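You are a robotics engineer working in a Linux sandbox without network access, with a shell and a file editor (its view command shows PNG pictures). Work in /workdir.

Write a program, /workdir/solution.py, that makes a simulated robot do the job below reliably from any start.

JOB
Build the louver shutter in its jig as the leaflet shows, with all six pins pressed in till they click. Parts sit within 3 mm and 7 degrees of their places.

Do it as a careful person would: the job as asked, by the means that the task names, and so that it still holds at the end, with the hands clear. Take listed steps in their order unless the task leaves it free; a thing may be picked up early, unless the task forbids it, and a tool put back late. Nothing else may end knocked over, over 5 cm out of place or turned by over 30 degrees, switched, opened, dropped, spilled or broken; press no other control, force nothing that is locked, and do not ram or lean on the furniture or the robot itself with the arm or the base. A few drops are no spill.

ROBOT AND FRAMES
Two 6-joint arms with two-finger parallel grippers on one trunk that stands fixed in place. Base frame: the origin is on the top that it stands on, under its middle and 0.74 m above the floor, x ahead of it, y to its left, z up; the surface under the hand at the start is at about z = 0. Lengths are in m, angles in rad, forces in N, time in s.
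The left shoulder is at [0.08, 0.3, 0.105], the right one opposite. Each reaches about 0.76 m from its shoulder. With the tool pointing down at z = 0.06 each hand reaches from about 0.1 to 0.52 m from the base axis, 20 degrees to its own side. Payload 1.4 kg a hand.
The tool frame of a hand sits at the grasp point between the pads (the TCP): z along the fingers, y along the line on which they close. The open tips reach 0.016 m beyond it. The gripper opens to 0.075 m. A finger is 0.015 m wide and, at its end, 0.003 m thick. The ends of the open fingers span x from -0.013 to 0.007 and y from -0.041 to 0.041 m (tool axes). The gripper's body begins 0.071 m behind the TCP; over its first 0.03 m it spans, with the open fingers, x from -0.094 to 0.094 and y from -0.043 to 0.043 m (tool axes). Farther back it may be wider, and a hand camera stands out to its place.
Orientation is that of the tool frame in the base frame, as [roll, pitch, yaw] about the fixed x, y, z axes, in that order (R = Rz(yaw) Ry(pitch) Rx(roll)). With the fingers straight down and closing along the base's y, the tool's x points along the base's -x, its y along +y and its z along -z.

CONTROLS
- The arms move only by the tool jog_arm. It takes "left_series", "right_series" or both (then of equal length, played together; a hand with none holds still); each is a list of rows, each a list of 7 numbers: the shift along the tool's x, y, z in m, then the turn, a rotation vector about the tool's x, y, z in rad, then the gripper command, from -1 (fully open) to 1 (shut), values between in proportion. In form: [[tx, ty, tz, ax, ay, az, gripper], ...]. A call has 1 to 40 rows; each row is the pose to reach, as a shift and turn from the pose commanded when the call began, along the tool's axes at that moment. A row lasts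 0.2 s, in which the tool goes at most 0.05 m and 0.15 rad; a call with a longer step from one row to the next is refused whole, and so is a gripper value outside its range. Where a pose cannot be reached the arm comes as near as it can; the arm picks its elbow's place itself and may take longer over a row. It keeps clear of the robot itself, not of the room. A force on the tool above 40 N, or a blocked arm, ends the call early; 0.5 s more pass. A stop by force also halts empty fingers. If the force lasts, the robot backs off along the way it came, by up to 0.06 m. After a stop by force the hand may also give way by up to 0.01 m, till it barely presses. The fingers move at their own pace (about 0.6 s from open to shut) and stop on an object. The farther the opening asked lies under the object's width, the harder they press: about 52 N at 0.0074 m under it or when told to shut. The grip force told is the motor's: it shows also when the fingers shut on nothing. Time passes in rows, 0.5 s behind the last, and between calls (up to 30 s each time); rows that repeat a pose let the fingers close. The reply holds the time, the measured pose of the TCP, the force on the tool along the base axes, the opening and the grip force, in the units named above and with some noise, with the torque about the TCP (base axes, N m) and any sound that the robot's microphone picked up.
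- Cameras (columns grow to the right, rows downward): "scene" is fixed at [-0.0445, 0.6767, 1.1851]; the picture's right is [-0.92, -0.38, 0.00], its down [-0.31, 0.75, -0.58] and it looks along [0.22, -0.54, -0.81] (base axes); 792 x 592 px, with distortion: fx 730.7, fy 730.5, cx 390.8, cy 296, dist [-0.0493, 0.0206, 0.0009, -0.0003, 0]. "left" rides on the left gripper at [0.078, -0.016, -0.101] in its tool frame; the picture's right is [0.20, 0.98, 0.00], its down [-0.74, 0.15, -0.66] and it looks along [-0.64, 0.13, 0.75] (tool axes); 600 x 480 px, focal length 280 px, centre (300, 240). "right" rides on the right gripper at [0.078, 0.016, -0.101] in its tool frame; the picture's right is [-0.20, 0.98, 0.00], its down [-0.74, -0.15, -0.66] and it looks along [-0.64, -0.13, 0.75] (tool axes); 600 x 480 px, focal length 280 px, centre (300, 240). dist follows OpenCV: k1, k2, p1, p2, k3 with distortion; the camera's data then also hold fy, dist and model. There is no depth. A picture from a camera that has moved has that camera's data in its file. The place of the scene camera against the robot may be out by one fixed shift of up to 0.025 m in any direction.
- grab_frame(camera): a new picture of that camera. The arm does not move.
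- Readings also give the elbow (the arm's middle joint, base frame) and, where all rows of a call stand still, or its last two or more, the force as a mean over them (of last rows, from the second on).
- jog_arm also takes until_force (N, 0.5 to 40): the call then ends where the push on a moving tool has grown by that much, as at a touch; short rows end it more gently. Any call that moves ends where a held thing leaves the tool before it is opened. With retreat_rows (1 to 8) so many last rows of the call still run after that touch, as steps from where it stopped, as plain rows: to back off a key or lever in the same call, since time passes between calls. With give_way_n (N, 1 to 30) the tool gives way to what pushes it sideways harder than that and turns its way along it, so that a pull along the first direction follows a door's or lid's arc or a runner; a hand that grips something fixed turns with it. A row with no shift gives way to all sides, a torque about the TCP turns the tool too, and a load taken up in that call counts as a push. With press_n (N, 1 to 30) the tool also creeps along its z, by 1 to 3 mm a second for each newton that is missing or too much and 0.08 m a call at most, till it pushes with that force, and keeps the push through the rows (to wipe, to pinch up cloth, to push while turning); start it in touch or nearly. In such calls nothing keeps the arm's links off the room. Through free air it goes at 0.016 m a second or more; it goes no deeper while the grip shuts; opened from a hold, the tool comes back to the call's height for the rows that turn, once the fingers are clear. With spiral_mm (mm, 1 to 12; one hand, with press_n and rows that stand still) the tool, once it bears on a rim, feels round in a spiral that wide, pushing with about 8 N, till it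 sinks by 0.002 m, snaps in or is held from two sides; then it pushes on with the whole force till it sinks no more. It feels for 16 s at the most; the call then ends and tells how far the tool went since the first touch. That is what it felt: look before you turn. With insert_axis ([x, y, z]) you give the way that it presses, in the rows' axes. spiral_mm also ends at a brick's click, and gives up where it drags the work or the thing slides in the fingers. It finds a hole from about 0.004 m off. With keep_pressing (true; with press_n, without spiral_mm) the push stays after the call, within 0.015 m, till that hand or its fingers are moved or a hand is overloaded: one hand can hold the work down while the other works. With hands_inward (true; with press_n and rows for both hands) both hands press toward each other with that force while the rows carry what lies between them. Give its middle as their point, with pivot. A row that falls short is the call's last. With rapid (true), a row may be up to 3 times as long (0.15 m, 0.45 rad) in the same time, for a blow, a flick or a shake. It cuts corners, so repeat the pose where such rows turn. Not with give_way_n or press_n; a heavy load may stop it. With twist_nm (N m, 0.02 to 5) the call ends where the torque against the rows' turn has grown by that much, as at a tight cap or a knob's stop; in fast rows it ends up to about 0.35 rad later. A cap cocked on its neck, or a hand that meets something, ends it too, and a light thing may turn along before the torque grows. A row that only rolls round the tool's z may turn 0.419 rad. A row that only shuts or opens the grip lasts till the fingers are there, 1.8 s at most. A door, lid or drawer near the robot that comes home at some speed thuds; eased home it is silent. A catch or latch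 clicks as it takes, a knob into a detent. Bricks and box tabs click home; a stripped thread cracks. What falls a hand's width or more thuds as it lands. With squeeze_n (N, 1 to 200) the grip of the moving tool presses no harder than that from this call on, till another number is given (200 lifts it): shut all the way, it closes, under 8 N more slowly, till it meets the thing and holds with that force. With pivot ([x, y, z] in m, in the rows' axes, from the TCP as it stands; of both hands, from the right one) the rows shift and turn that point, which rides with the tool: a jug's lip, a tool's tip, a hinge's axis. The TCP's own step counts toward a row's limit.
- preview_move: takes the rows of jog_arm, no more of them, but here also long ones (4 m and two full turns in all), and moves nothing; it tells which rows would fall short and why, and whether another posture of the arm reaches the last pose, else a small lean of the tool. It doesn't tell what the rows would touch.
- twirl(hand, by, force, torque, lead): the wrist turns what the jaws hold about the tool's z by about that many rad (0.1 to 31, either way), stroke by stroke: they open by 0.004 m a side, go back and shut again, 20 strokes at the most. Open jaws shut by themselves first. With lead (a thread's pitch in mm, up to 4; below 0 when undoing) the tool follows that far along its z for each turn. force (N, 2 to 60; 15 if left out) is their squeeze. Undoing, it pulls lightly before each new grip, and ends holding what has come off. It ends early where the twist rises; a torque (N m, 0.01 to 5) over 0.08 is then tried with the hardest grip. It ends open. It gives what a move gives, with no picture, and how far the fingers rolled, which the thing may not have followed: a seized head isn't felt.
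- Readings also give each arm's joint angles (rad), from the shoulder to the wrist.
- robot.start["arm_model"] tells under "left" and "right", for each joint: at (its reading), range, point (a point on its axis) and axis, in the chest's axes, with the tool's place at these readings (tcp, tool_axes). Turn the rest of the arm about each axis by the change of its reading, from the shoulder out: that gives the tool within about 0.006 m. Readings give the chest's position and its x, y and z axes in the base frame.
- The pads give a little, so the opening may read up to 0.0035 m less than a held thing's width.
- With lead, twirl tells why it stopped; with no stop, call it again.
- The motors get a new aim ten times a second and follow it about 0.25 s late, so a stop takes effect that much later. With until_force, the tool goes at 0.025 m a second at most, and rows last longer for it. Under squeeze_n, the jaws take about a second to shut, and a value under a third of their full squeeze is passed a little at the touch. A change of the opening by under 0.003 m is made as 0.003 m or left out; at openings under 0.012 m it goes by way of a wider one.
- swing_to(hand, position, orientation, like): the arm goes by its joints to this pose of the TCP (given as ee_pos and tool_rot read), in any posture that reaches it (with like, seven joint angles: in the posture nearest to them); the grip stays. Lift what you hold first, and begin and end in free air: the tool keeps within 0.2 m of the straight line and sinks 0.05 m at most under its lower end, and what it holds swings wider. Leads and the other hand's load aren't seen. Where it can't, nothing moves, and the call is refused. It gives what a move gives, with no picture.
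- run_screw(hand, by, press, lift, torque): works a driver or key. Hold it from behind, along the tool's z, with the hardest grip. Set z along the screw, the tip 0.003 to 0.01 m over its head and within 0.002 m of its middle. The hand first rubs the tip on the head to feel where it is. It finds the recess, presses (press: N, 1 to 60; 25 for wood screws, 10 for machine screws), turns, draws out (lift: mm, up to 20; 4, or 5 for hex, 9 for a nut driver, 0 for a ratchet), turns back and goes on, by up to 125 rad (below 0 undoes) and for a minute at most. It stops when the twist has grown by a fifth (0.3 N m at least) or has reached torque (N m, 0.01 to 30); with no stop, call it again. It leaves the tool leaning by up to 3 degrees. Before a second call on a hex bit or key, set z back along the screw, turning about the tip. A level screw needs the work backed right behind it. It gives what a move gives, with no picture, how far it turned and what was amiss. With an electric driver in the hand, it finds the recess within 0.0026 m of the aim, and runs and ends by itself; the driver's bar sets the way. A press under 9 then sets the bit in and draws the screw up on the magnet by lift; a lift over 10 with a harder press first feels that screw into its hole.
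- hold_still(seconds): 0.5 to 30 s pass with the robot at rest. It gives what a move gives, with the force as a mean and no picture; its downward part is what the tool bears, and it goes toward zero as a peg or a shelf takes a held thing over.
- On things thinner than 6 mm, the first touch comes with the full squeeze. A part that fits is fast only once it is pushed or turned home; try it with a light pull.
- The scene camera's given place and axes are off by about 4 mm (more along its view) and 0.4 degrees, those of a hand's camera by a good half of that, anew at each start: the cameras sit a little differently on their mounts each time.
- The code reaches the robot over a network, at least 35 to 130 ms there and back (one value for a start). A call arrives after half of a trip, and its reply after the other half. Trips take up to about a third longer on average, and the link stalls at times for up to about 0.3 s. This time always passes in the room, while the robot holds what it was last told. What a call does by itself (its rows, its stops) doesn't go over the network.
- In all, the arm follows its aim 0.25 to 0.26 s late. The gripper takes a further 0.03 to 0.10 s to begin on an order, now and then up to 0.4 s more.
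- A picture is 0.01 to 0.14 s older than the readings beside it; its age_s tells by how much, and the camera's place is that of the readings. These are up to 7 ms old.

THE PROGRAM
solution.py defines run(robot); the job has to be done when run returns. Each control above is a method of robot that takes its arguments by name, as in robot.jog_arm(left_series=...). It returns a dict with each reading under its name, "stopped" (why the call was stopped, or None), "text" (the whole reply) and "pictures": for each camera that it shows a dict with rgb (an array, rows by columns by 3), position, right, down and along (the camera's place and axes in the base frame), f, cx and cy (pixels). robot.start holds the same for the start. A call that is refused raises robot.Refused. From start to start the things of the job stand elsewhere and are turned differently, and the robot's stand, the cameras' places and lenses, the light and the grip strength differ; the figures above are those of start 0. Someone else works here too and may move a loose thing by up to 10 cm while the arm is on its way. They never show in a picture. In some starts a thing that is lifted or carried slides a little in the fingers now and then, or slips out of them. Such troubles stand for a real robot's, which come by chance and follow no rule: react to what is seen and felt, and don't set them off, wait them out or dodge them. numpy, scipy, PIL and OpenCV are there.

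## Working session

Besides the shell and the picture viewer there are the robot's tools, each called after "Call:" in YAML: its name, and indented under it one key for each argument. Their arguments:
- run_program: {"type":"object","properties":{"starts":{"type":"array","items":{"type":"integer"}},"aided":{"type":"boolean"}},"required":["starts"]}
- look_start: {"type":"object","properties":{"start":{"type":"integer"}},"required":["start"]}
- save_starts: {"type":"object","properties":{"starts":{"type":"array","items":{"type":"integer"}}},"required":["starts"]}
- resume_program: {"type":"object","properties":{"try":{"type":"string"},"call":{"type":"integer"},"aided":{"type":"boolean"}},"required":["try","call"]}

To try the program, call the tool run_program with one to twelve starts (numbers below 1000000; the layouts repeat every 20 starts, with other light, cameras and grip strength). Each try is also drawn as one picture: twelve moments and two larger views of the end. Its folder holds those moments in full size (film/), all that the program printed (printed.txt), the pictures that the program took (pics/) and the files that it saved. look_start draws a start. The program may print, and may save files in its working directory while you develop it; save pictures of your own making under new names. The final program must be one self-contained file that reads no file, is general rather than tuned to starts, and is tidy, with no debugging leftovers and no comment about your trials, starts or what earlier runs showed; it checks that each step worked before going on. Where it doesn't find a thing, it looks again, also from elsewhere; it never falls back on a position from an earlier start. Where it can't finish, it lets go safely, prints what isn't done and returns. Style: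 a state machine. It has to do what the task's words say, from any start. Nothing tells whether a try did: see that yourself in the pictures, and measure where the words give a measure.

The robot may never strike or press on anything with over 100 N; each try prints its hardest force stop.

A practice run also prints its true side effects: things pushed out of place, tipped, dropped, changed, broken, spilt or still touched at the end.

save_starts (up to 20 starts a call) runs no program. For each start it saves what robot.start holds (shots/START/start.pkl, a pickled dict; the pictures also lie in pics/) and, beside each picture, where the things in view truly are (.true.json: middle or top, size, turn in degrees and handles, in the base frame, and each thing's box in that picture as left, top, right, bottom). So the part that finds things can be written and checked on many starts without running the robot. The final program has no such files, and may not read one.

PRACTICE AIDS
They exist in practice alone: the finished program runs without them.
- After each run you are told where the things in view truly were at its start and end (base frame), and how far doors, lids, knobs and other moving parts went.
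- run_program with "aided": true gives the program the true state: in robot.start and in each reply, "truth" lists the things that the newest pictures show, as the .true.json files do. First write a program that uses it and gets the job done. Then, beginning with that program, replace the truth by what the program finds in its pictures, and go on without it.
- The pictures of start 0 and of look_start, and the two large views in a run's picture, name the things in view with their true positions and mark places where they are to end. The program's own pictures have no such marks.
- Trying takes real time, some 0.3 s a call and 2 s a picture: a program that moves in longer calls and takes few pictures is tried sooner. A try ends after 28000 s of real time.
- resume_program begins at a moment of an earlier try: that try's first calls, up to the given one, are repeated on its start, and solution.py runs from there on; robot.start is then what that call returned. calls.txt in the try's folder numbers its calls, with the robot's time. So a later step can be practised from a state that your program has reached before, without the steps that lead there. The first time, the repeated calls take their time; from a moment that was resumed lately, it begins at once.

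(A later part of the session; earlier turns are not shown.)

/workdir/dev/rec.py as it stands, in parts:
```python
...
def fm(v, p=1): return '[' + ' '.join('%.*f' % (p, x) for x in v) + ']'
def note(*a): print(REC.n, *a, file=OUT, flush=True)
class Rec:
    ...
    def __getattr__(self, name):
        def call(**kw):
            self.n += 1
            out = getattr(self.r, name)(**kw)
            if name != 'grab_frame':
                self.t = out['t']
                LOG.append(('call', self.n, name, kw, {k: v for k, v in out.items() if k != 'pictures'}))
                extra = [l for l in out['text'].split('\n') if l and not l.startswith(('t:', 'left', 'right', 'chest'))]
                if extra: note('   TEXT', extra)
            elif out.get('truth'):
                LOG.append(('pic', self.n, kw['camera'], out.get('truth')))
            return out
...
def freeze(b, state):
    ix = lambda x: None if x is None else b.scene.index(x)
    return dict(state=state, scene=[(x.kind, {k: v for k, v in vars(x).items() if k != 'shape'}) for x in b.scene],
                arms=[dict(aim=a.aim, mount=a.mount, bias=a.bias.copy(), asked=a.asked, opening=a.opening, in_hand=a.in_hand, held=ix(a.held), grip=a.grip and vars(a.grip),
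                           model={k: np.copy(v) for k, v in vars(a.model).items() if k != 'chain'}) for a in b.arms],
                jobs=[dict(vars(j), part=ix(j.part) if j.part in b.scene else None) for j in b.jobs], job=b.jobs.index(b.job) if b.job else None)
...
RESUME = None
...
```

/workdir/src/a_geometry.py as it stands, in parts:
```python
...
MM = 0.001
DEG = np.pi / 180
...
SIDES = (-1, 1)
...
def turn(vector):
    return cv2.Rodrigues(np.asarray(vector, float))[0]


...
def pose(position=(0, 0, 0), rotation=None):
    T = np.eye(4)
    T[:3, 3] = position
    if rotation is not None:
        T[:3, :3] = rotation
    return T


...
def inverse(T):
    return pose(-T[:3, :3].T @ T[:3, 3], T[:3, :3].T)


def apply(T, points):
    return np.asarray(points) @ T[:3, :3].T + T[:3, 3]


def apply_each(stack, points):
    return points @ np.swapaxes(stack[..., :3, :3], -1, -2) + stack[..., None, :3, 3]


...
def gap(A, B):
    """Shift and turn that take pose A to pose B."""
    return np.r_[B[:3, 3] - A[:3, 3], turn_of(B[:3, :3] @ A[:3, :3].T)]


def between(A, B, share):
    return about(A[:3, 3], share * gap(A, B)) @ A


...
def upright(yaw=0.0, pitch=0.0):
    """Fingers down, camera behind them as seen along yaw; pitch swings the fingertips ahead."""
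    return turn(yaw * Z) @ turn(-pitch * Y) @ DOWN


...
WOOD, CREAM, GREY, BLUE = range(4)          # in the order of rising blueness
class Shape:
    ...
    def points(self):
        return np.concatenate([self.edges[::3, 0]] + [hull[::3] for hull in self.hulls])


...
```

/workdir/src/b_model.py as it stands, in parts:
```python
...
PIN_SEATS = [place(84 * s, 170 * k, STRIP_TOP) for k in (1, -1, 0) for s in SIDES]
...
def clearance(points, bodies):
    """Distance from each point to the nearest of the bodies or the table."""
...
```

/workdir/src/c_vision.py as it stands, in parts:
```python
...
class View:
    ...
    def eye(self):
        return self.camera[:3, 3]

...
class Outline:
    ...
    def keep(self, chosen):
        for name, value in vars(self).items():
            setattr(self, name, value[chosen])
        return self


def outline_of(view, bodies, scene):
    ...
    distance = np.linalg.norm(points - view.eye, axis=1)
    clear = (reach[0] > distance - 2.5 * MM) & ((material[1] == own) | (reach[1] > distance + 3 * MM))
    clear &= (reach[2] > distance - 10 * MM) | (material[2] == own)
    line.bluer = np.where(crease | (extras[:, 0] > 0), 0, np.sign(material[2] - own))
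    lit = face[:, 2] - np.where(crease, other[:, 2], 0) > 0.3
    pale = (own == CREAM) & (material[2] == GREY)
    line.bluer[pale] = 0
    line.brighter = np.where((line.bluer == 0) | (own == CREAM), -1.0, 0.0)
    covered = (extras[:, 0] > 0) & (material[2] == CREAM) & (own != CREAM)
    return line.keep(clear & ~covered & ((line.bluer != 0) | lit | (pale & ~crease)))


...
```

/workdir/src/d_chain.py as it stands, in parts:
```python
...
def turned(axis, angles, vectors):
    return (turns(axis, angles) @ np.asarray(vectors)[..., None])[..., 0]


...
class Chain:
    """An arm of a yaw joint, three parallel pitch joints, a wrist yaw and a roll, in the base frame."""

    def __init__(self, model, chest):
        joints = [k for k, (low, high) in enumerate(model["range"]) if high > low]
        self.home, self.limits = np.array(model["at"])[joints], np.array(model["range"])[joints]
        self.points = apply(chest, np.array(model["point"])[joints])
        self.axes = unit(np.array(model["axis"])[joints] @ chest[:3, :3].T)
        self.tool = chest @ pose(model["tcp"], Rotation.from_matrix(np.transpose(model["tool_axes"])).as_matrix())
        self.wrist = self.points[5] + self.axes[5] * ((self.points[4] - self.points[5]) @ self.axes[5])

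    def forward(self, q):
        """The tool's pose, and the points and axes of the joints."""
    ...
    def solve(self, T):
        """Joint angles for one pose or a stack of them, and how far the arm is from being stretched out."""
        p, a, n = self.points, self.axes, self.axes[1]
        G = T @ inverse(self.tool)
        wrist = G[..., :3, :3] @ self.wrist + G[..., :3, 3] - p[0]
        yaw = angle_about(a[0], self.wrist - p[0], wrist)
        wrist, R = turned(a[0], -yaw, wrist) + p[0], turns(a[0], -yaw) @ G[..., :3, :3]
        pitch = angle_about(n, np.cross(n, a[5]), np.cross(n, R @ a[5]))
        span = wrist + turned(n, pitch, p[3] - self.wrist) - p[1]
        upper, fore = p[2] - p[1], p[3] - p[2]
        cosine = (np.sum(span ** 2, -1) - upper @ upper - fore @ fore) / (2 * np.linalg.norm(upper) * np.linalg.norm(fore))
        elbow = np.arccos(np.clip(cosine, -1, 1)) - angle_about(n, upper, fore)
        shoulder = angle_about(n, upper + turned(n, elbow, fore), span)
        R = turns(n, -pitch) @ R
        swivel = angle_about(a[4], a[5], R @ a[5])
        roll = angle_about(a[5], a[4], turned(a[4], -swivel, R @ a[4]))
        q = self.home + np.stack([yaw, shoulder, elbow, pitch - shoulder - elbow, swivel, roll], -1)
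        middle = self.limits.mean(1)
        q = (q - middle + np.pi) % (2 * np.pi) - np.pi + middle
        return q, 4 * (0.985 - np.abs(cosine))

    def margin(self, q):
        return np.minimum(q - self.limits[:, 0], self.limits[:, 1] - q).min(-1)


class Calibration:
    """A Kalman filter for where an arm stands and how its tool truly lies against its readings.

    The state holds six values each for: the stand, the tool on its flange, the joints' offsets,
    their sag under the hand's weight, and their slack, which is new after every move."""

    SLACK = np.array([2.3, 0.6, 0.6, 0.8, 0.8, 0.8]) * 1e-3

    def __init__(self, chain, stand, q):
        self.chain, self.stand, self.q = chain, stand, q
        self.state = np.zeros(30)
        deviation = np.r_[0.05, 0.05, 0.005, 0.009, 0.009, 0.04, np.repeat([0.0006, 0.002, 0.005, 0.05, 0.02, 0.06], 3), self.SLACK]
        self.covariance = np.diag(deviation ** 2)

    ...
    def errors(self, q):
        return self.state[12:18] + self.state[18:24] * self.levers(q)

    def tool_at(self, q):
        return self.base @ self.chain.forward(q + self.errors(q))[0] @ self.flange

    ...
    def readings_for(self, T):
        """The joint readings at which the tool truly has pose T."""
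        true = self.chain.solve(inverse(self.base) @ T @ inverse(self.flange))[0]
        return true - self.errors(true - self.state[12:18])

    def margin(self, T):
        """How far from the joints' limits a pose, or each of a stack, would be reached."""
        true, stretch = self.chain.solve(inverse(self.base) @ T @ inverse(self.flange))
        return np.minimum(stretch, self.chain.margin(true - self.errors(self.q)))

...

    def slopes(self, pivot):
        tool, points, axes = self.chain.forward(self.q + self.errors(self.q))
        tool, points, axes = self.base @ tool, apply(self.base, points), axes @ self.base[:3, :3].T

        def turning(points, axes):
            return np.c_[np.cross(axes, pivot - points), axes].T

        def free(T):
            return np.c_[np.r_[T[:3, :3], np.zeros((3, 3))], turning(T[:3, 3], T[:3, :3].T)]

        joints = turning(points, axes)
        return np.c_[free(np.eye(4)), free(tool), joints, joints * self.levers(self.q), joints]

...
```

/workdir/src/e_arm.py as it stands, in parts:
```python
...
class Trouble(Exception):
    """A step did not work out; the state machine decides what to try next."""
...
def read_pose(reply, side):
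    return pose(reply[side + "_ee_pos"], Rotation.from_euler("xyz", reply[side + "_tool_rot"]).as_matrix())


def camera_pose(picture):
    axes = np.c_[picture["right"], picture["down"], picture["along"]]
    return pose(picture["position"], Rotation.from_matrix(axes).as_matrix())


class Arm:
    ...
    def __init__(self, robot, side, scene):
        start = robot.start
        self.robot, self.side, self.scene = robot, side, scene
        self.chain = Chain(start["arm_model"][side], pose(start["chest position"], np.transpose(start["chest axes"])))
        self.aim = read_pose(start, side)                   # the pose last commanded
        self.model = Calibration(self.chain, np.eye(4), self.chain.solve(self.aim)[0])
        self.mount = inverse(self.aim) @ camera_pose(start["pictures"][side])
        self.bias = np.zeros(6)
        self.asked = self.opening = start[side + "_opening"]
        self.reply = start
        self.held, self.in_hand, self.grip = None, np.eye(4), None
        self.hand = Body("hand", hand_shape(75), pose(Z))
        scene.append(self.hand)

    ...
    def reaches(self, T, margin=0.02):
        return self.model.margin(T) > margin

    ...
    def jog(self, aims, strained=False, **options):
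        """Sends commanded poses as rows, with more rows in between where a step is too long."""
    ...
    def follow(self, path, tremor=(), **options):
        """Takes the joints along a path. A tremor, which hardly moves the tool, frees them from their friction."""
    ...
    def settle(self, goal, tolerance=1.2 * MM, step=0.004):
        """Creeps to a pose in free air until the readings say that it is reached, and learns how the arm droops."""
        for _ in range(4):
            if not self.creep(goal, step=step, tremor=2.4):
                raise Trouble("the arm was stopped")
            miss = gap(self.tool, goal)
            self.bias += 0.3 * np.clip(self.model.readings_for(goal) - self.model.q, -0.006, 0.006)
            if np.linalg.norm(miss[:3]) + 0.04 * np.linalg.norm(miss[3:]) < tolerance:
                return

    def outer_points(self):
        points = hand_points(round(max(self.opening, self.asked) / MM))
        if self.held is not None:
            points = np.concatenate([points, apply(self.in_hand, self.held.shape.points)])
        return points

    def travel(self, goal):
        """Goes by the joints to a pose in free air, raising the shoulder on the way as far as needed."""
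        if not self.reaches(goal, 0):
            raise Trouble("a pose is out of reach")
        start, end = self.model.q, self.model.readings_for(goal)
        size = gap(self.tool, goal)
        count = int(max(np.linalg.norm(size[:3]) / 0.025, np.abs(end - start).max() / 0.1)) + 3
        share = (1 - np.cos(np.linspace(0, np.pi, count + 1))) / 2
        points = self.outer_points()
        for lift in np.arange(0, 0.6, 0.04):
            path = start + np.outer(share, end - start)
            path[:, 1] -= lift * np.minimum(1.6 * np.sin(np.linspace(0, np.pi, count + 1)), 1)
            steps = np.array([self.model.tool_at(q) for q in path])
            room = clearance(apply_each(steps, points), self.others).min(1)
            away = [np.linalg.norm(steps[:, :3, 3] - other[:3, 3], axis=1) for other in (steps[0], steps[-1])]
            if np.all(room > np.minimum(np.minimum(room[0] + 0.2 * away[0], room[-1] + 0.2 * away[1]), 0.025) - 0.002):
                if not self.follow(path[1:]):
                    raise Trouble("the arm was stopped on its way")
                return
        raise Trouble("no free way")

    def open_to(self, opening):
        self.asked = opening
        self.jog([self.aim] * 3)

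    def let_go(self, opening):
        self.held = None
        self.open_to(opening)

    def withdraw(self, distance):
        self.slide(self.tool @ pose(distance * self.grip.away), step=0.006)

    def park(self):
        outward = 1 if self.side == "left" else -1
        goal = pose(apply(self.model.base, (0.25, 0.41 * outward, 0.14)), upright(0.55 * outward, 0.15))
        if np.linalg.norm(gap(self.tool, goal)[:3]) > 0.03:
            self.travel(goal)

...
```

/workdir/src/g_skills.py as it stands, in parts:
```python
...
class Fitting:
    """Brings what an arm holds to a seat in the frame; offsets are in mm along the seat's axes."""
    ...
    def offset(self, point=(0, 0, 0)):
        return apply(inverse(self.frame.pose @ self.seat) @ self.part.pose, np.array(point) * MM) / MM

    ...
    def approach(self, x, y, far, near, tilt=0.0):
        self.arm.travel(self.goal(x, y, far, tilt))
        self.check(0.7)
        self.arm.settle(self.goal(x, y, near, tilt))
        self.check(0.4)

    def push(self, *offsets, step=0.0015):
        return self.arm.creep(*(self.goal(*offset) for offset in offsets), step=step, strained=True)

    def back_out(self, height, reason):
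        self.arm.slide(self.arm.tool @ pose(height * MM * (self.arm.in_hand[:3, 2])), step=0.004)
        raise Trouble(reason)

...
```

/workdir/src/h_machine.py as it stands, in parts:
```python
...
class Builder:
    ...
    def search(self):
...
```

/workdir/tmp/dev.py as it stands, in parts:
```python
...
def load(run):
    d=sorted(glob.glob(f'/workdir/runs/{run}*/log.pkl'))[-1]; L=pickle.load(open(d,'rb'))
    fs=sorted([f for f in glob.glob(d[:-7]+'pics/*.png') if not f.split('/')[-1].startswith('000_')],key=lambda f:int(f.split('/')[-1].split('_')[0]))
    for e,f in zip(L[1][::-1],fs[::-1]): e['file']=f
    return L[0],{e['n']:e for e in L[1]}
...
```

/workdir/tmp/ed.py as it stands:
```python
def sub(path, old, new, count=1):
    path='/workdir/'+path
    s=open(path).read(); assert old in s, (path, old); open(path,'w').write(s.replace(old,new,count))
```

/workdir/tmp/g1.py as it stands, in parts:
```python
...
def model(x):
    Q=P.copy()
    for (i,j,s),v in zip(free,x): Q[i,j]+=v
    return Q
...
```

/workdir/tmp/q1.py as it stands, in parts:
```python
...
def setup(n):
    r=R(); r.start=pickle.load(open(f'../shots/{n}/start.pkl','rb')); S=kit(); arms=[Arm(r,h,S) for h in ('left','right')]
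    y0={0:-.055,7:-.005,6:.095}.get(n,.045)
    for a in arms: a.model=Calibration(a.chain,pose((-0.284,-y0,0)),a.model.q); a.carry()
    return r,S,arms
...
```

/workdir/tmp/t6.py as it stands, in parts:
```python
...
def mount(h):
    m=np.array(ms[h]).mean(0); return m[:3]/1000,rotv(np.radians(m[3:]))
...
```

View /workdir/tmp/a.png

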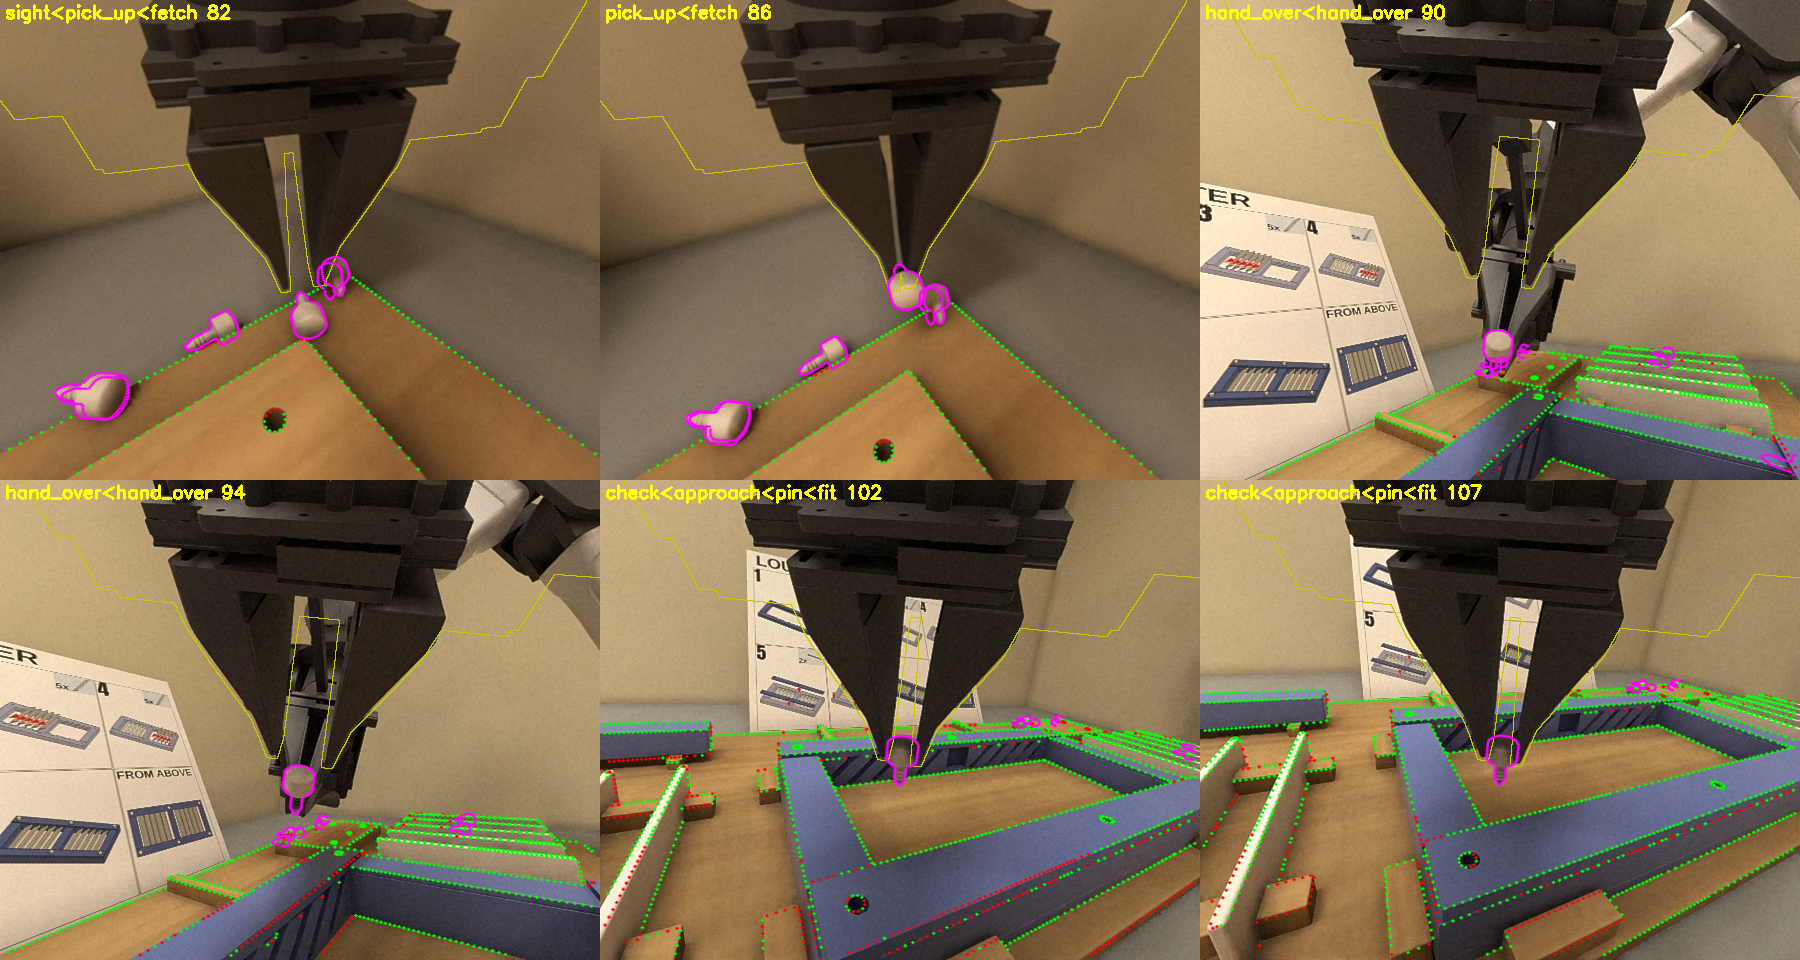

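```bash
cd /workdir/tmp; export OMP_NUM_THREADS=1; cat > s1.py <<'E'
from dev import *
import re,collections
from scipy.optimize import least_squares
D=pickle.load(open('../runs/016_start1/prev.pkl','rb'))
why=collections.Counter(); B=[]; F=[]
for mast,Ts,q,text in D:
    m=re.search(r'\(row (\d+): ([^;)]*)',text)
    why[(mast,m.group(2) if m else None)]+=1
    if m and 'body' in m.group(2) and int(m.group(1))>2:
        k=int(m.group(1))-1; B.append((mast,between(Ts[k-1],Ts[k],.5),(q[k]+q[k-1])/2)); F+= [(Ts[j],q[j]) for j in range(max(k-8,0),k-1,2)]
    elif not m: F+=[(Ts[j],q[j]) for j in (-1,-3,-6)]
print(why)
pickle.dump((B,F),open('self.pkl','wb'))
for mast in (0,1):
  for b in sorted([b for b in B if b[0]==mast],key=lambda b:b[2][5])[::14]:
    T,q=b[1:]; print(mast,q.round(2),'tcp',T[:3,3].round(3),'cam',apply(T,(0.085,0,-0.11)).round(3),'back',apply(T,(0,0,-0.19)).round(3))
st=pickle.load(open('../shots/1/start.pkl','rb')); c=Chain(st['arm_model']['left'],pose(st['chest position'])); print(c.forward(np.array([0,0,np.pi/2,0,np.pi/2,0]))[1], c.forward(np.array([0,0,np.pi/2,0,np.pi/2,0]))[0])
E
python s1.py
```

```text
Counter({(False, "the arm would meet the robot's body"): 172, (False, None): 107, (True, "the arm would meet the robot's body"): 73, (True, None): 53, (True, 'joint 6 at its end (1 is at the shoulder'): 5, (True, 'the arm would meet the other arm'): 4, (True, 'joint 4 at its end (1 is at the shoulder'): 4, (False, 'joint 4 at its end (1 is at the shoulder'): 1, (True, 'joint 4, 6 at its end (1 is at the shoulder'): 1})
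0 [ 0.2  -0.48  2.51  1.19  1.36 -1.91] tcp [0.198 0.278 0.038] cam [0.253 0.37  0.126] back [0.22  0.315 0.223]
0 [ 0.68 -0.64  2.5   1.18  1.52 -1.3 ] tcp [0.181 0.247 0.062] cam [0.209 0.336 0.165] back [0.171 0.267 0.251]
0 [ 0.94 -0.74  2.72  1.22  2.43 -0.82] tcp [0.209 0.346 0.101] cam [0.145 0.361 0.223] back [0.097 0.255 0.225]
0 [ 0.51 -0.77  2.7   0.93  1.99 -0.49] tcp [0.198 0.322 0.045] cam [0.103 0.366 0.136] back [0.118 0.278 0.212]
0 [ 0.94 -0.91  2.68  1.15  2.41 -0.37] tcp [0.205 0.33  0.099] cam [0.098 0.373 0.176] back [0.074 0.269 0.223]
0 [ 1.63 -0.62  2.77  1.17  2.55 -0.24] tcp [0.202 0.258 0.089] cam [0.126 0.33  0.18 ] back [0.043 0.248 0.193]
0 [-1.15 -0.45  2.52  1.23  0.99 -0.05] tcp [0.172 0.33  0.074] cam [0.085 0.292 0.176] back [0.087 0.395 0.231]
0 [-0.13 -0.7   2.45  1.18  1.33  0.07] tcp [0.173 0.273 0.083] cam [0.065 0.278 0.171] back [0.128 0.312 0.263]
0 [-0.74 -0.31  2.5   1.1   1.47  0.22] tcp [0.149 0.346 0.033] cam [0.105 0.295 0.155] back [0.156 0.378 0.22 ]
0 [-1.05 -0.71  2.6   1.02  1.04  0.48] tcp [0.202 0.342 0.074] cam [0.133 0.267 0.168] back [0.1   0.358 0.234]
0 [-0.54 -1.38  2.78  0.9   1.37  0.77] tcp [0.215 0.319 0.078] cam [0.122 0.221 0.112] back [0.077 0.28  0.202]
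0 [-0.03 -0.87  2.59  1.08  1.42  1.19] tcp [0.195 0.238 0.074] cam [0.126 0.175 0.178] back [0.131 0.266 0.251]
0 [ 0.63 -1.07  2.63  1.09  1.89  1.75] tcp [0.193 0.218 0.082] cam [0.106 0.14  0.157] back [0.088 0.22  0.24 ]
1 [ 1.63 -0.51  2.9  -0.08  1.97 -1.7 ] tcp [0.15  0.034 0.058] cam [0.19  0.123 0.157] back [0.084 0.166 0.177]
1 [ 1.58 -0.04  2.1   1.05  1.35 -0.96] tcp [0.057 0.066 0.061] cam [0.15  0.117 0.152] back [0.099 0.07  0.246]
1 [ 1.45  0.42  1.39  1.47  1.23 -0.34] tcp [ 0.057 -0.009  0.12 ] cam [0.112 0.065 0.224] back [ 0.123 -0.025  0.298]
1 [1.65 0.24 1.96 1.05 2.09 0.22] tcp [0.115 0.047 0.048] cam [0.05  0.125 0.143] back [0.02  0.036 0.212]
1 [1.54 0.28 1.87 1.19 1.9  0.75] tcp [0.093 0.049 0.043] cam [0.001 0.09  0.139] back [0.032 0.011 0.219]
1 [ 1.28 -0.53  2.56  0.34  1.27  1.75] tcp [ 0.057 -0.005  0.126] cam [-0.012  0.058  0.229] back [0.074 0.133 0.256]
[[0.06  0.3   0.064]
 [0.08  0.3   0.105]
 [0.08  0.3   0.369]
 [0.325 0.3   0.429]
 [0.399 0.3   0.468]
 [0.434 0.3   0.429]] [[-0.    -0.     1.     0.565]
 [ 0.     1.     0.     0.3  ]
 [-1.     0.    -0.     0.385]
 [ 0.     0.     0.     1.   ]]
```

```bash
cd /workdir/tmp; export OMP_NUM_THREADS=1; cat > s2.py <<'E'
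from dev import *
from scipy.optimize import least_squares
B,F=pickle.load(open('self.pkl','rb'))
st=pickle.load(open('../shots/1/start.pkl','rb')); c=Chain(st['arm_model']['left'],pose(st['chest position']))
def prep(L): return np.array([x[0] for x in L]), np.array([c.forward(x[1])[1] for x in L])
TB,PB=prep([b[1:] for b in B]); TF,PF=prep(F); mast=np.array([b[0] for b in B])
def seg(p,a,b):
    t=np.clip(np.sum((p-a)*(b-a),-1)/np.sum((b-a)**2,-1),0,1); return np.linalg.norm(p-a-t[...,None]*(b-a),axis=-1)
def dist(x,T,P,parts=False):
    H=np.array([(x[0],s*x[1],x[2]) for s in SIDES]+[(x[3],s*x[4],x[5]) for s in SIDES]+[(x[6],s*x[7],x[8]) for s in SIDES]+[(x[9],s*x[10],x[11]) for s in SIDES])*MM
    p=apply_each(T,H); a=P[:,1,None]; b=P[:,2,None]
    d=np.stack([seg(p,a,b)-x[12]*MM, seg(p,P[:,0,None]*(1,1,0),P[:,0,None]*(1,1,0)+x[13]*MM*Z)-x[14]*MM, seg(p,np.array([x[15],0,0])*MM,np.array([x[16],0,400])*MM)-x[17]*MM],-1)
    return d if parts else d.min((1,2))
x0=np.array([90,20,-110, -85,35,-85, 0,30,-190, 30,30,-130, 45,100,60, 0,0,50.])
f=lambda x:np.r_[dist(x,TB,PB)/MM,np.minimum(dist(x,TF,PF)/MM,0),(x-x0)*0.1]
r=least_squares(f,x0,loss='soft_l1',f_scale=3); x=r.x; print(x.round())
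e=dist(x,TB,PB)/MM
for m in (0,1): print(np.percentile(e[mast==m],[0,5,25,50,75,95,100]).round())
print(np.percentile(dist(x,TF,PF)/MM,[0,1,5,25]).round())
d=dist(x,TB,PB,True); k=d.reshape(len(d),-1).argmin(1); import collections; print(collections.Counter((int(i)//6,int(i)%3) for i in k))
for i in np.argsort(-e)[:12]: print(int(mast[i]),e[i].round(),B[i][2].round(2),TB[i][:3,3].round(3))
E
python s2.py
```

```text
[  60.    0. -120. -126.  101.  -81.  -36.   43. -218.   -9.   44.  -58.   68.   78.   66.   86.   -6.   19.]
[-23. -17.  -4.   2.   8.  21.  35.]
[-14.  -8.   1.  11.  22.  45. 106.]
[-18. -12.  -2.  13.]
Counter({(0, 0): 81, (3, 0): 80, (3, 2): 37, (0, 2): 17, (2, 2): 16, (1, 1): 4, (1, 0): 4, (2, 0): 4, (1, 2): 2})
1 106.0 [1.31 0.49 1.7  0.4  1.35 1.38] [ 0.11  -0.193  0.046]
1 87.0 [1.2  0.69 1.45 0.87 0.9  1.67] [ 0.095 -0.174  0.051]
1 69.0 [ 1.4   0.75  1.13  1.05  0.82 -0.15] [ 0.029 -0.162  0.077]
1 46.0 [ 1.79  0.31  1.73  0.41  1.85 -1.14] [ 0.041 -0.18   0.116]
1 45.0 [ 1.92  0.68  0.84  1.34  2.23 -0.3 ] [ 0.017 -0.153  0.182]
1 43.0 [ 1.89  0.64  1.12  1.52  2.13 -0.83] [ 0.056 -0.09   0.138]
1 43.0 [ 1.5  -0.67  2.72  0.51  1.47 -1.6 ] [0.104 0.066 0.05 ]
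1 39.0 [ 1.54 -0.07  1.91  1.1   1.37 -0.  ] [0.035 0.041 0.119]
1 38.0 [ 1.72 -0.1   2.3   0.88  2.33  0.74] [0.12  0.081 0.054]
1 37.0 [1.7  0.14 2.12 1.26 2.65 1.16] [0.16  0.085 0.089]
0 35.0 [ 1.48 -0.38  2.73  0.72  2.25 -1.1 ] [0.207 0.183 0.041]
1 29.0 [ 1.79 -0.18  2.14  1.09  2.08  1.37] [0.051 0.061 0.088]
```

```bash
cd /workdir/tmp; export OMP_NUM_THREADS=1; cat > s3.py <<'E'
from dev import *
from scipy.optimize import least_squares
import collections
B,F=pickle.load(open('self.pkl','rb'))
st=pickle.load(open('../shots/1/start.pkl','rb')); c=Chain(st['arm_model']['left'],pose(st['chest position']))
def prep(L): return np.array([x[0] for x in L]), np.array([c.forward(x[1])[1] for x in L])
def seg(p,a,b):
    t=np.clip(np.sum((p-a)*(b-a),-1)/np.sum((b-a)**2,-1),0,1); return np.linalg.norm(p-a-t[...,None]*(b-a),axis=-1)
B0=[b[1:] for b in B if b[0]==0]; TB,PB=prep(B0); TF,PF=prep(F)
def dist(x,T,P,parts=False):
    H=x[:-2].reshape(-1,4)*MM
    p=apply_each(T,H[:,:3]); a=P[:,1,None]; b=P[:,2,None]
    d=np.stack([seg(p,a,b), seg(p,P[:,0,None]*(1,1,0),P[:,0,None]*(1,1,0)+x[-2]*MM*Z)-x[-1]*MM],-1)-H[:,3,None]
    return d if parts else d.min((1,2))
rg=np.random.default_rng(0)
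for n in (2,3,4):
  best=None
  for tr in range(12):
    x0=np.r_[np.array([(70,0,-110,70),(0,0,-160,90),(0,0,-60,80),(-60,0,-80,70)][:n]).ravel(),80,20.]; x1=x0+rg.normal(size=len(x0))*20
    f=lambda x:np.r_[dist(x,TB,PB)/MM,np.minimum(dist(x,TF,PF)/MM,0),(x-x0)*0.03]
    r=least_squares(f,x1,loss='soft_l1',f_scale=3)
    if best is None or r.cost<best.cost: best=r
  x=best.x; print(n,x.round(),np.percentile(dist(x,TB,PB)/MM,[0,5,25,50,75,95,100]).round(),np.percentile(dist(x,TF,PF)/MM,[0,1,5]).round())
  d=dist(x,TB,PB,True); k=d.reshape(len(d),-1).argmin(1); print(collections.Counter((int(i)//2,int(i)%2) for i in k))
E
python s3.py
```

```text
2 [  82.  -20. -114.   59.  -41.    1.  -55.  113.   -4.   41.] [-26. -11.  -4.   1.   6.  11.  34.] [-17.  -2.   5.]
Counter({(1, 0): 88, (0, 0): 75, (1, 1): 7, (0, 1): 2})
3 [  -9.   47.  -58.   68.  -19.  -28.  -55.   86.   84.  -20. -115.   58.   79.   15.] [-21.  -8.  -4.   0.   3.   9.  43.] [-9. -0.  6.]
Counter({(2, 0): 71, (0, 0): 42, (1, 0): 40, (0, 1): 10, (2, 1): 6, (1, 1): 3})
4 [  84.  -19. -116.   58.   -7.  -36.  -57.   75.  -61.    3.  -63.  111.   -6.   49.  -59.   66.   80.   -7.] [-12.  -7.  -3.   0.   3.  10.  49.] [-5. -0.  6.]
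Counter({(0, 0): 73, (3, 0): 42, (1, 0): 35, (2, 0): 21, (0, 1): 1})
```

```bash
cd /workdir/tmp; export OMP_NUM_THREADS=1; python - <<'E'
from ed import *
sub('src/d_chain.py','''    def margin(self, q):
        return np.minimum(q - self.limits[:, 0], self.limits[:, 1] - q).min(-1)
''','''    def margin(self, q):
        """How far the joints are from their limits and, a centimetre counting as 0.1, the hand from the robot's body."""
        balls, room = apply(self.tool, self.balls), []
        for k in range(5, -1, -1):
            balls = turned(self.axes[k], (q - self.home)[..., k, None], balls - self.points[k]) + self.points[k]
            if k == 2:
                along = np.clip((balls - self.points[1]) @ self.upper / (self.upper @ self.upper), 0, 1)
                room.append(np.linalg.norm(balls - self.points[1] - along[..., None] * self.upper, axis=-1) - self.FROM_UPPER_ARM)
        room.append(np.linalg.norm(balls[..., :2], axis=-1) - self.FROM_MAST)
        return np.concatenate([q - self.limits[:, 0], self.limits[:, 1] - q, 10 * room[0], 10 * room[1]], -1).min(-1)
''')
sub('src/d_chain.py','''    def __init__(self, model, chest):
''','''    # Distances that the camera, the middle of the hand and the wrist have to keep.
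    FROM_UPPER_ARM, FROM_MAST = np.array([0.06, 0.112, 0.06]), np.array([0.08, 0.125, 0.09])

    def __init__(self, model, chest, camera):
        self.balls = np.array([camera + (0.005, 0, -0.014), (-0.015, 0, -0.057), (0, 0, -0.18)])
''')
sub('src/d_chain.py','''        self.wrist = self.points[5]''','''        self.upper = self.points[2] - self.points[1]
        self.wrist = self.points[5]''')
sub('src/d_chain.py','upper, fore = p[2] - p[1], p[3] - p[2]','upper, fore = self.upper, p[3] - p[2]')
sub('src/e_arm.py','''        self.chain = Chain(start["arm_model"][side], pose(start["chest position"], np.transpose(start["chest axes"])))
        self.aim = read_pose(start, side)                   # the pose last commanded
        self.model = Calibration(self.chain, np.eye(4), self.chain.solve(self.aim)[0])
        self.mount = inverse(self.aim) @ camera_pose(start["pictures"][side])
''','''        self.aim = read_pose(start, side)                   # the pose last commanded
        self.mount = inverse(self.aim) @ camera_pose(start["pictures"][side])
        self.chain = Chain(start["arm_model"][side], pose(start["chest position"], np.transpose(start["chest axes"])), self.mount[:3, 3])
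        self.model = Calibration(self.chain, np.eye(4), self.chain.solve(self.aim)[0])
''')
E
cat > s4.py <<'E'
from q1 import *
r,S,arms=setup(1); c=arms[0].chain
B,F=pickle.load(open('self.pkl','rb'))
c.limits=c.limits+(-9,9)
for m in (0,1): print(np.percentile(100*c.margin(np.array([b[2] for b in B if b[0]==m and b[1][1,3]>-0.08])),[0,5,25,50,75,90,95,100]).round())
print(c.margin(np.array([0.546, -0.665, 2.412, 0.817, 1.517, -0.112])),c.margin(np.array([0.223, -0.368,  2.328, 1.126, 1.548, 0.017])))
r,S,arms=setup(6); a=arms[0]
for tilt in (0,10,20):
  print([round(float(a.model.margin(pose((-.084,.17,.063),upright(-0.25+roll,0)@turn(-tilt*DEG*Y)))),2) for roll in np.arange(-2,2.1,.25)])
E
python s4.py
```

```text
[-44. -29. -10.  -4.   1.   5.   8.  37.]
[-88. -81. -63. -49. -27. -14.  -8.  11.]
0.096132382480002 0.03293927051948031
[0.08, 0.12, 0.15, 0.19, 0.22, 0.25, 0.1, 0.0, 0.03, 0.16, 0.27, 0.25, 0.22, 0.19, 0.15, 0.12, 0.08]
[0.11, 0.13, 0.14, 0.15, 0.16, 0.17, 0.02, -0.13, -0.11, 0.07, 0.18, 0.17, 0.16, 0.15, 0.14, 0.13, 0.12]
[-0.07, 0.15, 0.13, 0.12, 0.11, 0.1, -0.06, -0.28, -0.27, -0.04, 0.09, 0.1, 0.11, 0.12, 0.13, 0.14, -0.06]
```

```bash
cd /workdir/tmp; export OMP_NUM_THREADS=1; python - <<'E'
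from ed import *
sub('src/d_chain.py','np.array([0.06, 0.112, 0.06]), np.array([0.08, 0.125, 0.09])','np.array([0.068, 0.12, 0.068]), np.array([0.065, 0.11, 0.075])')
s=open('/workdir/src/e_arm.py').read()
a=s.index('    def travel(self, goal):'); b=s.index('    def open_to(')
s=s[:a]+'''    def way_to(self, goal):
        """A path of the joints through free air: straight, or with the shoulder raised, or bent at random."""
        start, end = self.model.q, self.model.readings_for(goal)
        count = int(max(np.linalg.norm(gap(self.tool, goal)[:3]) / 0.025, np.abs(end - start).max() / 0.1)) + 3
        random, points, others = np.random.default_rng(2), self.outer_points(), self.others
        bends = [-lift * np.eye(6)[1] for lift in np.arange(0, 0.5, 0.05)]
        bends += [random.normal((0, -0.15, 0, 0, 0, 0), size * np.array([1, 1, 1, 1, 1, 2])) for size in np.linspace(0.1, 0.4, 150)]
        for k, bend in enumerate(bends):
            phase = np.linspace(0, np.pi, count + 1 + int(np.abs(bend).max() / 0.04))
            path = start + np.outer((1 - np.cos(phase)) / 2, end - start) + np.outer(np.minimum(1.6 * np.sin(phase), 1), bend)
            margin = self.chain.margin(path)
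            if margin.min() < min(margin[0], margin[-1], 0) - 0.03:
                continue
            steps = np.array([self.model.tool_at(q) for q in path])
            room = clearance(apply_each(steps, points), others).min(1)
            slopes = [room[end] + 0.2 * np.linalg.norm(steps[:, :3, 3] - steps[end, :3, 3], axis=1) for end in (0, -1)]
            if np.all(room > np.minimum(np.minimum(*slopes), 0.025 if k < 60 else 0.014) - 0.002):
                return path[1:]
        raise Trouble("there is no free way")

    def travel(self, goal):
        if not self.reaches(goal, 0):
            raise Trouble("a pose is out of reach")
        if not self.follow(self.way_to(goal)):
            raise Trouble("the arm was stopped on its way")
        self.make_sure_of(goal, 0.02)

    def make_sure_of(self, goal, tolerance):
        """Where the robot keeps the hand from a pose, that posture is shunned from now on."""
        if np.linalg.norm(gap(self.tool, goal)[:3]) > tolerance:
            self.model.shunned.append(self.model.readings_for(goal))
            raise Trouble("the arm falls short")

'''+s[b:]
open('/workdir/src/e_arm.py','w').write(s)
sub('src/e_arm.py','''            if np.linalg.norm(miss[:3]) + 0.04 * np.linalg.norm(miss[3:]) < tolerance:
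                return
''','''            if np.linalg.norm(miss[:3]) + 0.04 * np.linalg.norm(miss[3:]) < tolerance:
                return
            self.make_sure_of(goal, 0.007)
''')
sub('src/e_arm.py','''        outward = 1 if self.side == "left" else -1
        goal = pose(apply(self.model.base, (0.25, 0.41 * outward, 0.14)), upright(0.55 * outward, 0.15))
''','''        spot = np.array([-0.02, 0.43 if self.side == "left" else -0.43, 0.14])
        outward = spot - apply(self.model.base, self.chain.points[0])
        goal = pose(spot, upright(np.arctan2(outward[1], outward[0]), 0.12))
''')
s=open('/workdir/src/d_chain.py').read()
a=s.index('    def margin(self, T):'); b=s.index('    def slopes(')
s=s[:a]+'''    def posture(self, T):
        """For a pose, or each of a stack: the joints' readings, roughly, and the margin with which it is reached."""
        true, stretch = self.chain.solve(inverse(self.base) @ T @ inverse(self.flange))
        q = true - self.errors(self.q)
        return q, np.minimum(stretch, self.chain.margin(q))

    def margin(self, T):
        return self.posture(T)[1]

    def ease(self, T):
        """Like the margin, but below zero near a limit, never over 0.35, and less for a twisted wrist."""
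        q, margin = self.posture(T)
        for shunned in self.shunned:
            margin = np.minimum(margin, np.abs(q - shunned).max(-1) - 0.15)
        return np.minimum(margin - 0.05, 0.35) * (1 - 0.1 * np.abs(q[..., 5]))

'''+s[b:]
s=s.replace('''        self.state = np.zeros(30)
''','''        self.state, self.shunned = np.zeros(30), []
''')
open('/workdir/src/d_chain.py','w').write(s)
sub('dev/rec.py',"k: np.copy(v) for","k: copy(v) for")
sub('dev/rec.py',"if l and not l.startswith(('t:', 'left', 'right', 'chest'))","if l and not l.startswith(('t:', 'left_', 'right_', 'chest', 'left joints', 'right joints'))")
# edges that a fitted part covers
sub('src/c_vision.py','''    covered = (extras[:, 0] > 0) & (material[2] == CREAM) & (own != CREAM)
''','''    covered = (extras[:, 0] > 0) & (material[2] == CREAM) & (own != CREAM)
    covered |= clearance(points + 2 * MM * (face - other), [body for body in scene if body.kind == "strip"]) < 0
''')
E
cat > mkres.py <<'E'
# mkres.py run call : writes dev/resume.py
import sys,glob,pickle,base64,zlib,numpy as np
L=pickle.load(open(sorted(glob.glob(f'/workdir/runs/{sys.argv[1]}*/log.pkl'))[-1],'rb'))
if len(sys.argv)<3: print([(n,s['state'],s['job']) for n,s in L[2].items()]); sys.exit()
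n=int(sys.argv[2]); st=dict(L[3]); st['pictures']={k:dict(v,rgb=np.zeros((480,600,3),np.uint8)) for k,v in st['pictures'].items()}
blob=base64.b64encode(zlib.compress(pickle.dumps(dict(n=n,save=L[2][n],start=st)))).decode()
open('/workdir/dev/resume.py','w').write("import base64, zlib\nRESUME = pickle.loads(zlib.decompress(base64.b64decode('%s')))\n"%blob); print(L[2][n]['state'],len(blob))
E
python mkres.py 015_start6 101; cat > ../dev/t_press.py <<'E'
def pin(self):
    a = self.arm
    self.approach(0, 0, 35, 20)
    self.push((0, 0, 18), (0, 0, 9))
    if self.offset()[2] > 12.5: self.back_out(12, "the pin does not enter its hole")
    self.push((0, 0, 4))
    axis = [float(v) for v in -a.in_hand[:3, 2]]
    for n in (15, 22, 30):
        a.jog([a.aim] * 12, True, press_n=n, insert_axis=axis); note('PRESS', n, fm(self.offset()), fm(a.reply[a.side + '_wrist_force']), a.opening)
        a.aim = read_pose(a.reply, a.side)
        if 'click' in a.reply['text']: break
    a.let_go(0.022); a.withdraw(0.025)
Fitting.pin = pin
def tweak(b): b.jobs = [j for j in b.jobs if j.kind in ('strip', 'pin')][:4] + ([Job('pin', PIN_SEATS[3], 'far right')] if RESUME and b.job else [])
E
cd ..; ./build.sh dev/rec.py dev/resume.py dev/t_press.py
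```

```text
route 20948
1786 solution.py
```

Call:
resume_program:
  try: "015_start6"
  call: 101

```text
start 6: the program ran to its end; ended at 498 s after 103 calls; force stops 0; side effects: lv pin1 is still touched; picture: runs/017_start6/film.png
truly, at the start (base frame, m): louver slat middle [0.284, 0.345, 0.028], turned -90.0 degrees; louver slat middle [0.284, 0.385, 0.028], turned -90.0 degrees; louver slat middle [0.284, 0.425, 0.028], turned -90.0 degrees; louver slat middle [0.284, 0.465, 0.028], turned -90.0 degrees; louver slat middle [0.284, 0.505, 0.028], turned -90.0 degrees; louver slat middle [0.284, -0.155, 0.028], turned -90.0 degrees; louver slat middle [0.284, -0.195, 0.028], turned -90.0 degrees; louver slat middle [0.284, -0.235, 0.028], turned -90.0 degrees; louver slat middle [0.284, -0.275, 0.028], turned -90.0 degrees; louver slat middle [0.284, -0.315, 0.028], turned -90.0 degrees; middle rail middle [0.446, 0.415, 0.035], turned 0.0 degrees; cover strip middle [0.431, 0.095, 0.028], turned -90.0 degrees; cover strip middle [0.495, 0.095, 0.028], turned -90.0 degrees; strip pin middle [0.421, -0.395, 0.007], turned 153.0 degrees; strip pin middle [0.511, -0.316, 0.019], turned 173.0 degrees; strip pin middle [0.358, -0.349, 0.019], turned 154.0 degrees
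truly, at the end (base frame, m): louver slat middle [0.284, 0.345, 0.028], turned -90.0 degrees; louver slat middle [0.284, 0.385, 0.028], turned -90.0 degrees; louver slat middle [0.284, 0.425, 0.028], turned -90.0 degrees; louver slat middle [0.284, 0.465, 0.028], turned -90.0 degrees; louver slat middle [0.284, 0.505, 0.028], turned -90.0 degrees; louver slat middle [0.284, -0.155, 0.028], turned -90.0 degrees; louver slat middle [0.284, -0.195, 0.028], turned -90.0 degrees; louver slat middle [0.284, -0.235, 0.028], turned -90.0 degrees; louver slat middle [0.284, -0.275, 0.028], turned -90.0 degrees; louver slat middle [0.284, -0.315, 0.028], turned -90.0 degrees; middle rail middle [0.446, 0.415, 0.035], turned 0.0 degrees; cover strip middle [0.201, 0.096, 0.045], turned -90.0 degrees; cover strip middle [0.369, 0.096, 0.045], turned -90.0 degrees; strip pin middle [0.369, 0.266, 0.046], turned -107.0 degrees; strip pin middle [0.332, -0.025, 0.095], turned -40.0 degrees; strip pin middle [0.388, -0.303, 0.02], turned 152.0 degrees
trouble: the pin does not enter its hole
trouble: the arm falls short
trouble: the arm falls short
trouble: the left camera does not show the pin in the other hand
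trouble: the left camera does not show the pin in the other hand
```

```bash
cd /workdir/runs; grep -v "orient ok\|CHOOSE\|ROUTE" 017_start6/log.txt | cut -c1-210 | awk '/settle/{s=$0;n++;next} {if(s){print s, "x" n; s="";n=0} print}' | head -100
```

```text
101 FIT t=0 cpu=0 pin 1 
103       pin held FAILED 28 0.62 [1.0 -0.1 0.2 -0.0 -0.1 0.0]
103       pin held FAILED 27 0.60 [0.8 -0.0 0.4 -0.0 -2.8 0.0]
103       pin held ok 34 0.79 [0.3 0.0 0.8 -0.0 -6.1 0.0]
104    l settle<approach<pin<fit miss [-0.8 -0.0 -0.2 -0.0 -0.1 -0.1] F [0.4 1.3 -2.2] 0.0135 x1
105       pin held ok 32 0.74 [-0.1 -0.1 -0.1 -0.0 0.0 -0.0]
106    l push<pin<fit miss [0.2 -0.4 0.2 0.0 0.1 -0.2] F [0.6 -0.2 -0.3] 0.0135
107    l push<pin<fit miss [-0.2 -0.1 2.4 -0.1 -0.2 0.1] F [1.4 -1.7 9.5] 0.0135
108 PRESS 15 [-0.2 -0.4 4.6] [-0.1 -0.3 13.4] 0.0135
109    TEXT ['heard: snap']
109 PRESS 22 [-0.9 0.3 -0.3] [0.7 -0.3 22.5] 0.0135
110 PRESS 30 [-2.6 1.4 -2.1] [0.4 -2.0 28.5] 0.0133
112 CHECK t=245 cpu=1 pin 1 
113       pin at [-84.3 170.9 50.4] ok 40 0.91 [1.6 -1.0 4.7 0.1 0.0 0.0]
113   OFF pin 1 [-1.0 0.4 2.7 0.3 0.3 0.1]
113 FETCH t=245 cpu=1 pin 2 
113   plan right shank 0.22 [137.8 -488.1 7.3] [-0.07 -0.14 -0.99]
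116       pin at [138.2 -488.0 7.3] ok 56 0.95 [0.4 0.1 0.0 0.9 -0.5 -1.0]
117    r settle<pick_up<fetch miss [0.1 -0.7 0.3 -0.1 -0.0 0.1] F [-3.5 2.1 -0.8] 0.0145 x1
118       pin at [138.3 -488.0 7.3] ok 49 0.82 [0.1 0.0 0.0 1.2 -0.6 -0.0]
119    r pick_up<fetch miss [-1.4 -0.1 -1.7 -0.1 0.3 -0.3] F [1.5 -1.4 1.8] 0.0145
122       pin held ok 53 0.95 [-0.1 0.1 -0.6 0.0 0.1 0.0]
122 HAND_OVER t=267 cpu=2 pin 2 
122   plan end 0.09 [55.9 -68.0 108.1] [0.81 -0.16 -0.57]
124       pin held ok 47 0.89 [0.2 0.1 -0.0 0.0 0.1 0.0]
126       pin at [57.8 -68.9 107.2] ok 38 0.97 [1.2 -0.6 -0.3 -0.0 -0.0 -0.0]
130    l settle<hand_over<hand_over<r miss [1.2 -1.1 -3.1 -0.5 -0.1 -0.1] F [-0.5 2.3 -1.1] 0.0223 x4
131       pin at [58.2 -67.6 107.1] ok 43 0.96 [1.4 -0.3 0.2 -0.1 -0.1 0.0]
132    l hand_over<hand_over miss [1.0 -2.4 -0.8 -0.6 -0.5 0.0] F [-1.3 3.5 -1.2] 0.0223
137 FIT t=309 cpu=3 pin 2 
139       pin held ok 31 0.78 [-0.6 -0.0 -0.1 -0.0 -0.2 0.0]
143    l settle<approach<pin<fit miss [2.4 -0.8 -1.8 0.0 -0.5 -0.1] F [0.1 -0.9 0.0] 0.0133 x4
144       pin held ok 29 0.71 [0.1 -0.0 -0.0 -0.0 -0.0 0.0]
145    l push<pin<fit miss [2.7 -1.3 5.8 -0.5 -1.2 -0.0] F [-2.2 0.6 16.1] 0.0133
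146 RECOVER t=334 cpu=3 pin 2 the pin does not enter its hole
146 FIT t=334 cpu=3 pin 2 
148       pin held ok 34 0.85 [-0.2 0.0 0.1 -0.0 -0.3 0.0]
152    l settle<approach<pin<fit miss [2.5 0.2 0.2 -0.0 -0.6 0.2] F [2.2 -0.6 1.3] 0.0133 x4
153       pin held ok 29 0.71 [0.1 -0.0 0.0 -0.0 -0.1 0.0]
154    l push<pin<fit miss [-1.0 -1.4 1.2 -0.1 0.1 -0.1] F [-0.1 1.9 2.2] 0.0133
155    l push<pin<fit miss [-1.2 -1.2 2.4 -0.1 -0.0 -0.1] F [-2.3 0.3 5.6] 0.0133
156    TEXT ['heard: snap']
156 PRESS 15 [-1.3 -1.3 0.2] [-0.7 0.5 15.3] 0.0133
157 PRESS 22 [-1.5 -1.2 -0.7] [-1.3 1.4 22.2] 0.0133
158 PRESS 30 [-4.0 -1.0 -5.7] [-0.1 0.0 30.1] 0.0132
160 CHECK t=370 cpu=4 pin 2 
161       pin at [82.2 170.1 42.0] FAILED 17 0.57 [0.7 0.5 2.7 -0.1 0.0 -0.0]
161   OFF pin 2 [-4.0 -1.0 -5.7 0.1 0.1 -0.2]
161 FETCH t=370 cpu=4 far right 
161   plan right shank -0.00 [227.1 -412.5 19.4] [-0.00 -0.02 -1.00]
164       pin at [226.8 -412.9 19.6] ok 53 0.90 [-0.3 -0.4 0.1 -2.1 0.3 1.6]
166    r settle<pick_up<fetch miss [-0.8 0.2 -0.7 0.1 0.0 -0.1] F [2.0 -0.5 0.7] 0.0145 x2
167       pin at [226.7 -412.9 19.7] ok 60 0.94 [-0.1 0.0 0.1 -0.8 0.1 -0.3]
168    r pick_up<fetch miss [-1.2 0.6 -1.3 0.1 0.2 0.4] F [5.8 1.0 2.3] 0.0145
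171       pin held ok 44 0.88 [-0.4 -0.2 -1.2 -0.0 0.7 -0.0]
171 HAND_OVER t=394 cpu=5 far right 
171   plan end 0.37 [25.1 -135.5 98.3] [0.65 -0.60 -0.47]
173       pin held ok 50 0.88 [0.1 0.2 -0.1 0.0 0.1 0.0]
175       pin at [24.8 -137.0 96.9] ok 33 0.79 [0.8 -0.2 -1.3 -0.1 -0.1 0.0]
176    l settle<hand_over<hand_over<r miss [6.5 -0.9 -6.1 -0.1 -0.5 0.5] F [0.5 1.3 0.3] 0.0222 x1
176 RECOVER t=412 cpu=5 far right the arm falls short
176 HAND_OVER t=412 cpu=5 far right 
176   plan end 0.37 [20.4 -82.1 114.7] [0.72 -0.23 -0.65]
179       pin held ok 50 0.88 [0.1 0.1 -0.2 0.0 0.1 0.0]
181       pin at [20.9 -82.5 113.8] ok 38 0.95 [-0.2 0.2 -2.3 -0.1 -0.1 0.0]
182    l settle<hand_over<hand_over<r miss [6.6 2.4 -5.1 -0.0 -0.5 0.7] F [-0.6 1.4 0.7] 0.0222 x1
182 RECOVER t=436 cpu=6 far right the arm falls short
182 HAND_OVER t=436 cpu=6 far right 
182   plan end 0.37 [82.1 -45.5 105.3] [0.66 -0.45 -0.60]
185       pin held ok 47 0.94 [0.2 -0.1 -0.1 0.0 0.1 0.0]
187       pin at [81.9 -45.6 107.1] FAILED 23 0.55 [-0.3 -0.4 -0.3 0.1 -0.0 -0.0]
191    l settle<hand_over<hand_over<r miss [4.6 -1.6 -0.6 -0.5 -0.8 0.2] F [-0.2 0.5 -1.5] 0.0222 x4
192       pin at [81.9 -45.6 107.1] FAILED 10 0.20 [6.2 -3.7 3.8 -0.0 -0.0 0.0]
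193 RECOVER t=469 cpu=7 far right the left camera does not show the pin in the other hand
193 HAND_OVER t=469 cpu=7 far right 
193   plan end 0.37 [50.2 -118.8 98.4] [0.69 -0.51 -0.51]
196       pin held ok 47 0.94 [0.0 0.0 -0.1 0.0 0.1 0.0]
198       pin at [46.8 -117.8 96.6] ok 33 0.80 [1.4 -0.0 -0.3 0.0 -0.1 -0.0]
202    l settle<hand_over<hand_over<r miss [4.1 -2.5 1.8 -0.7 -0.7 0.1] F [0.9 0.0 -0.7] 0.0222 x4
203       pin at [46.8 -117.8 96.6] FAILED 24 0.57 [0.2 -0.5 -0.0 0.1 -0.0 -0.0]
204 RECOVER t=498 cpu=7 far right the left camera does not show the pin in the other hand
```

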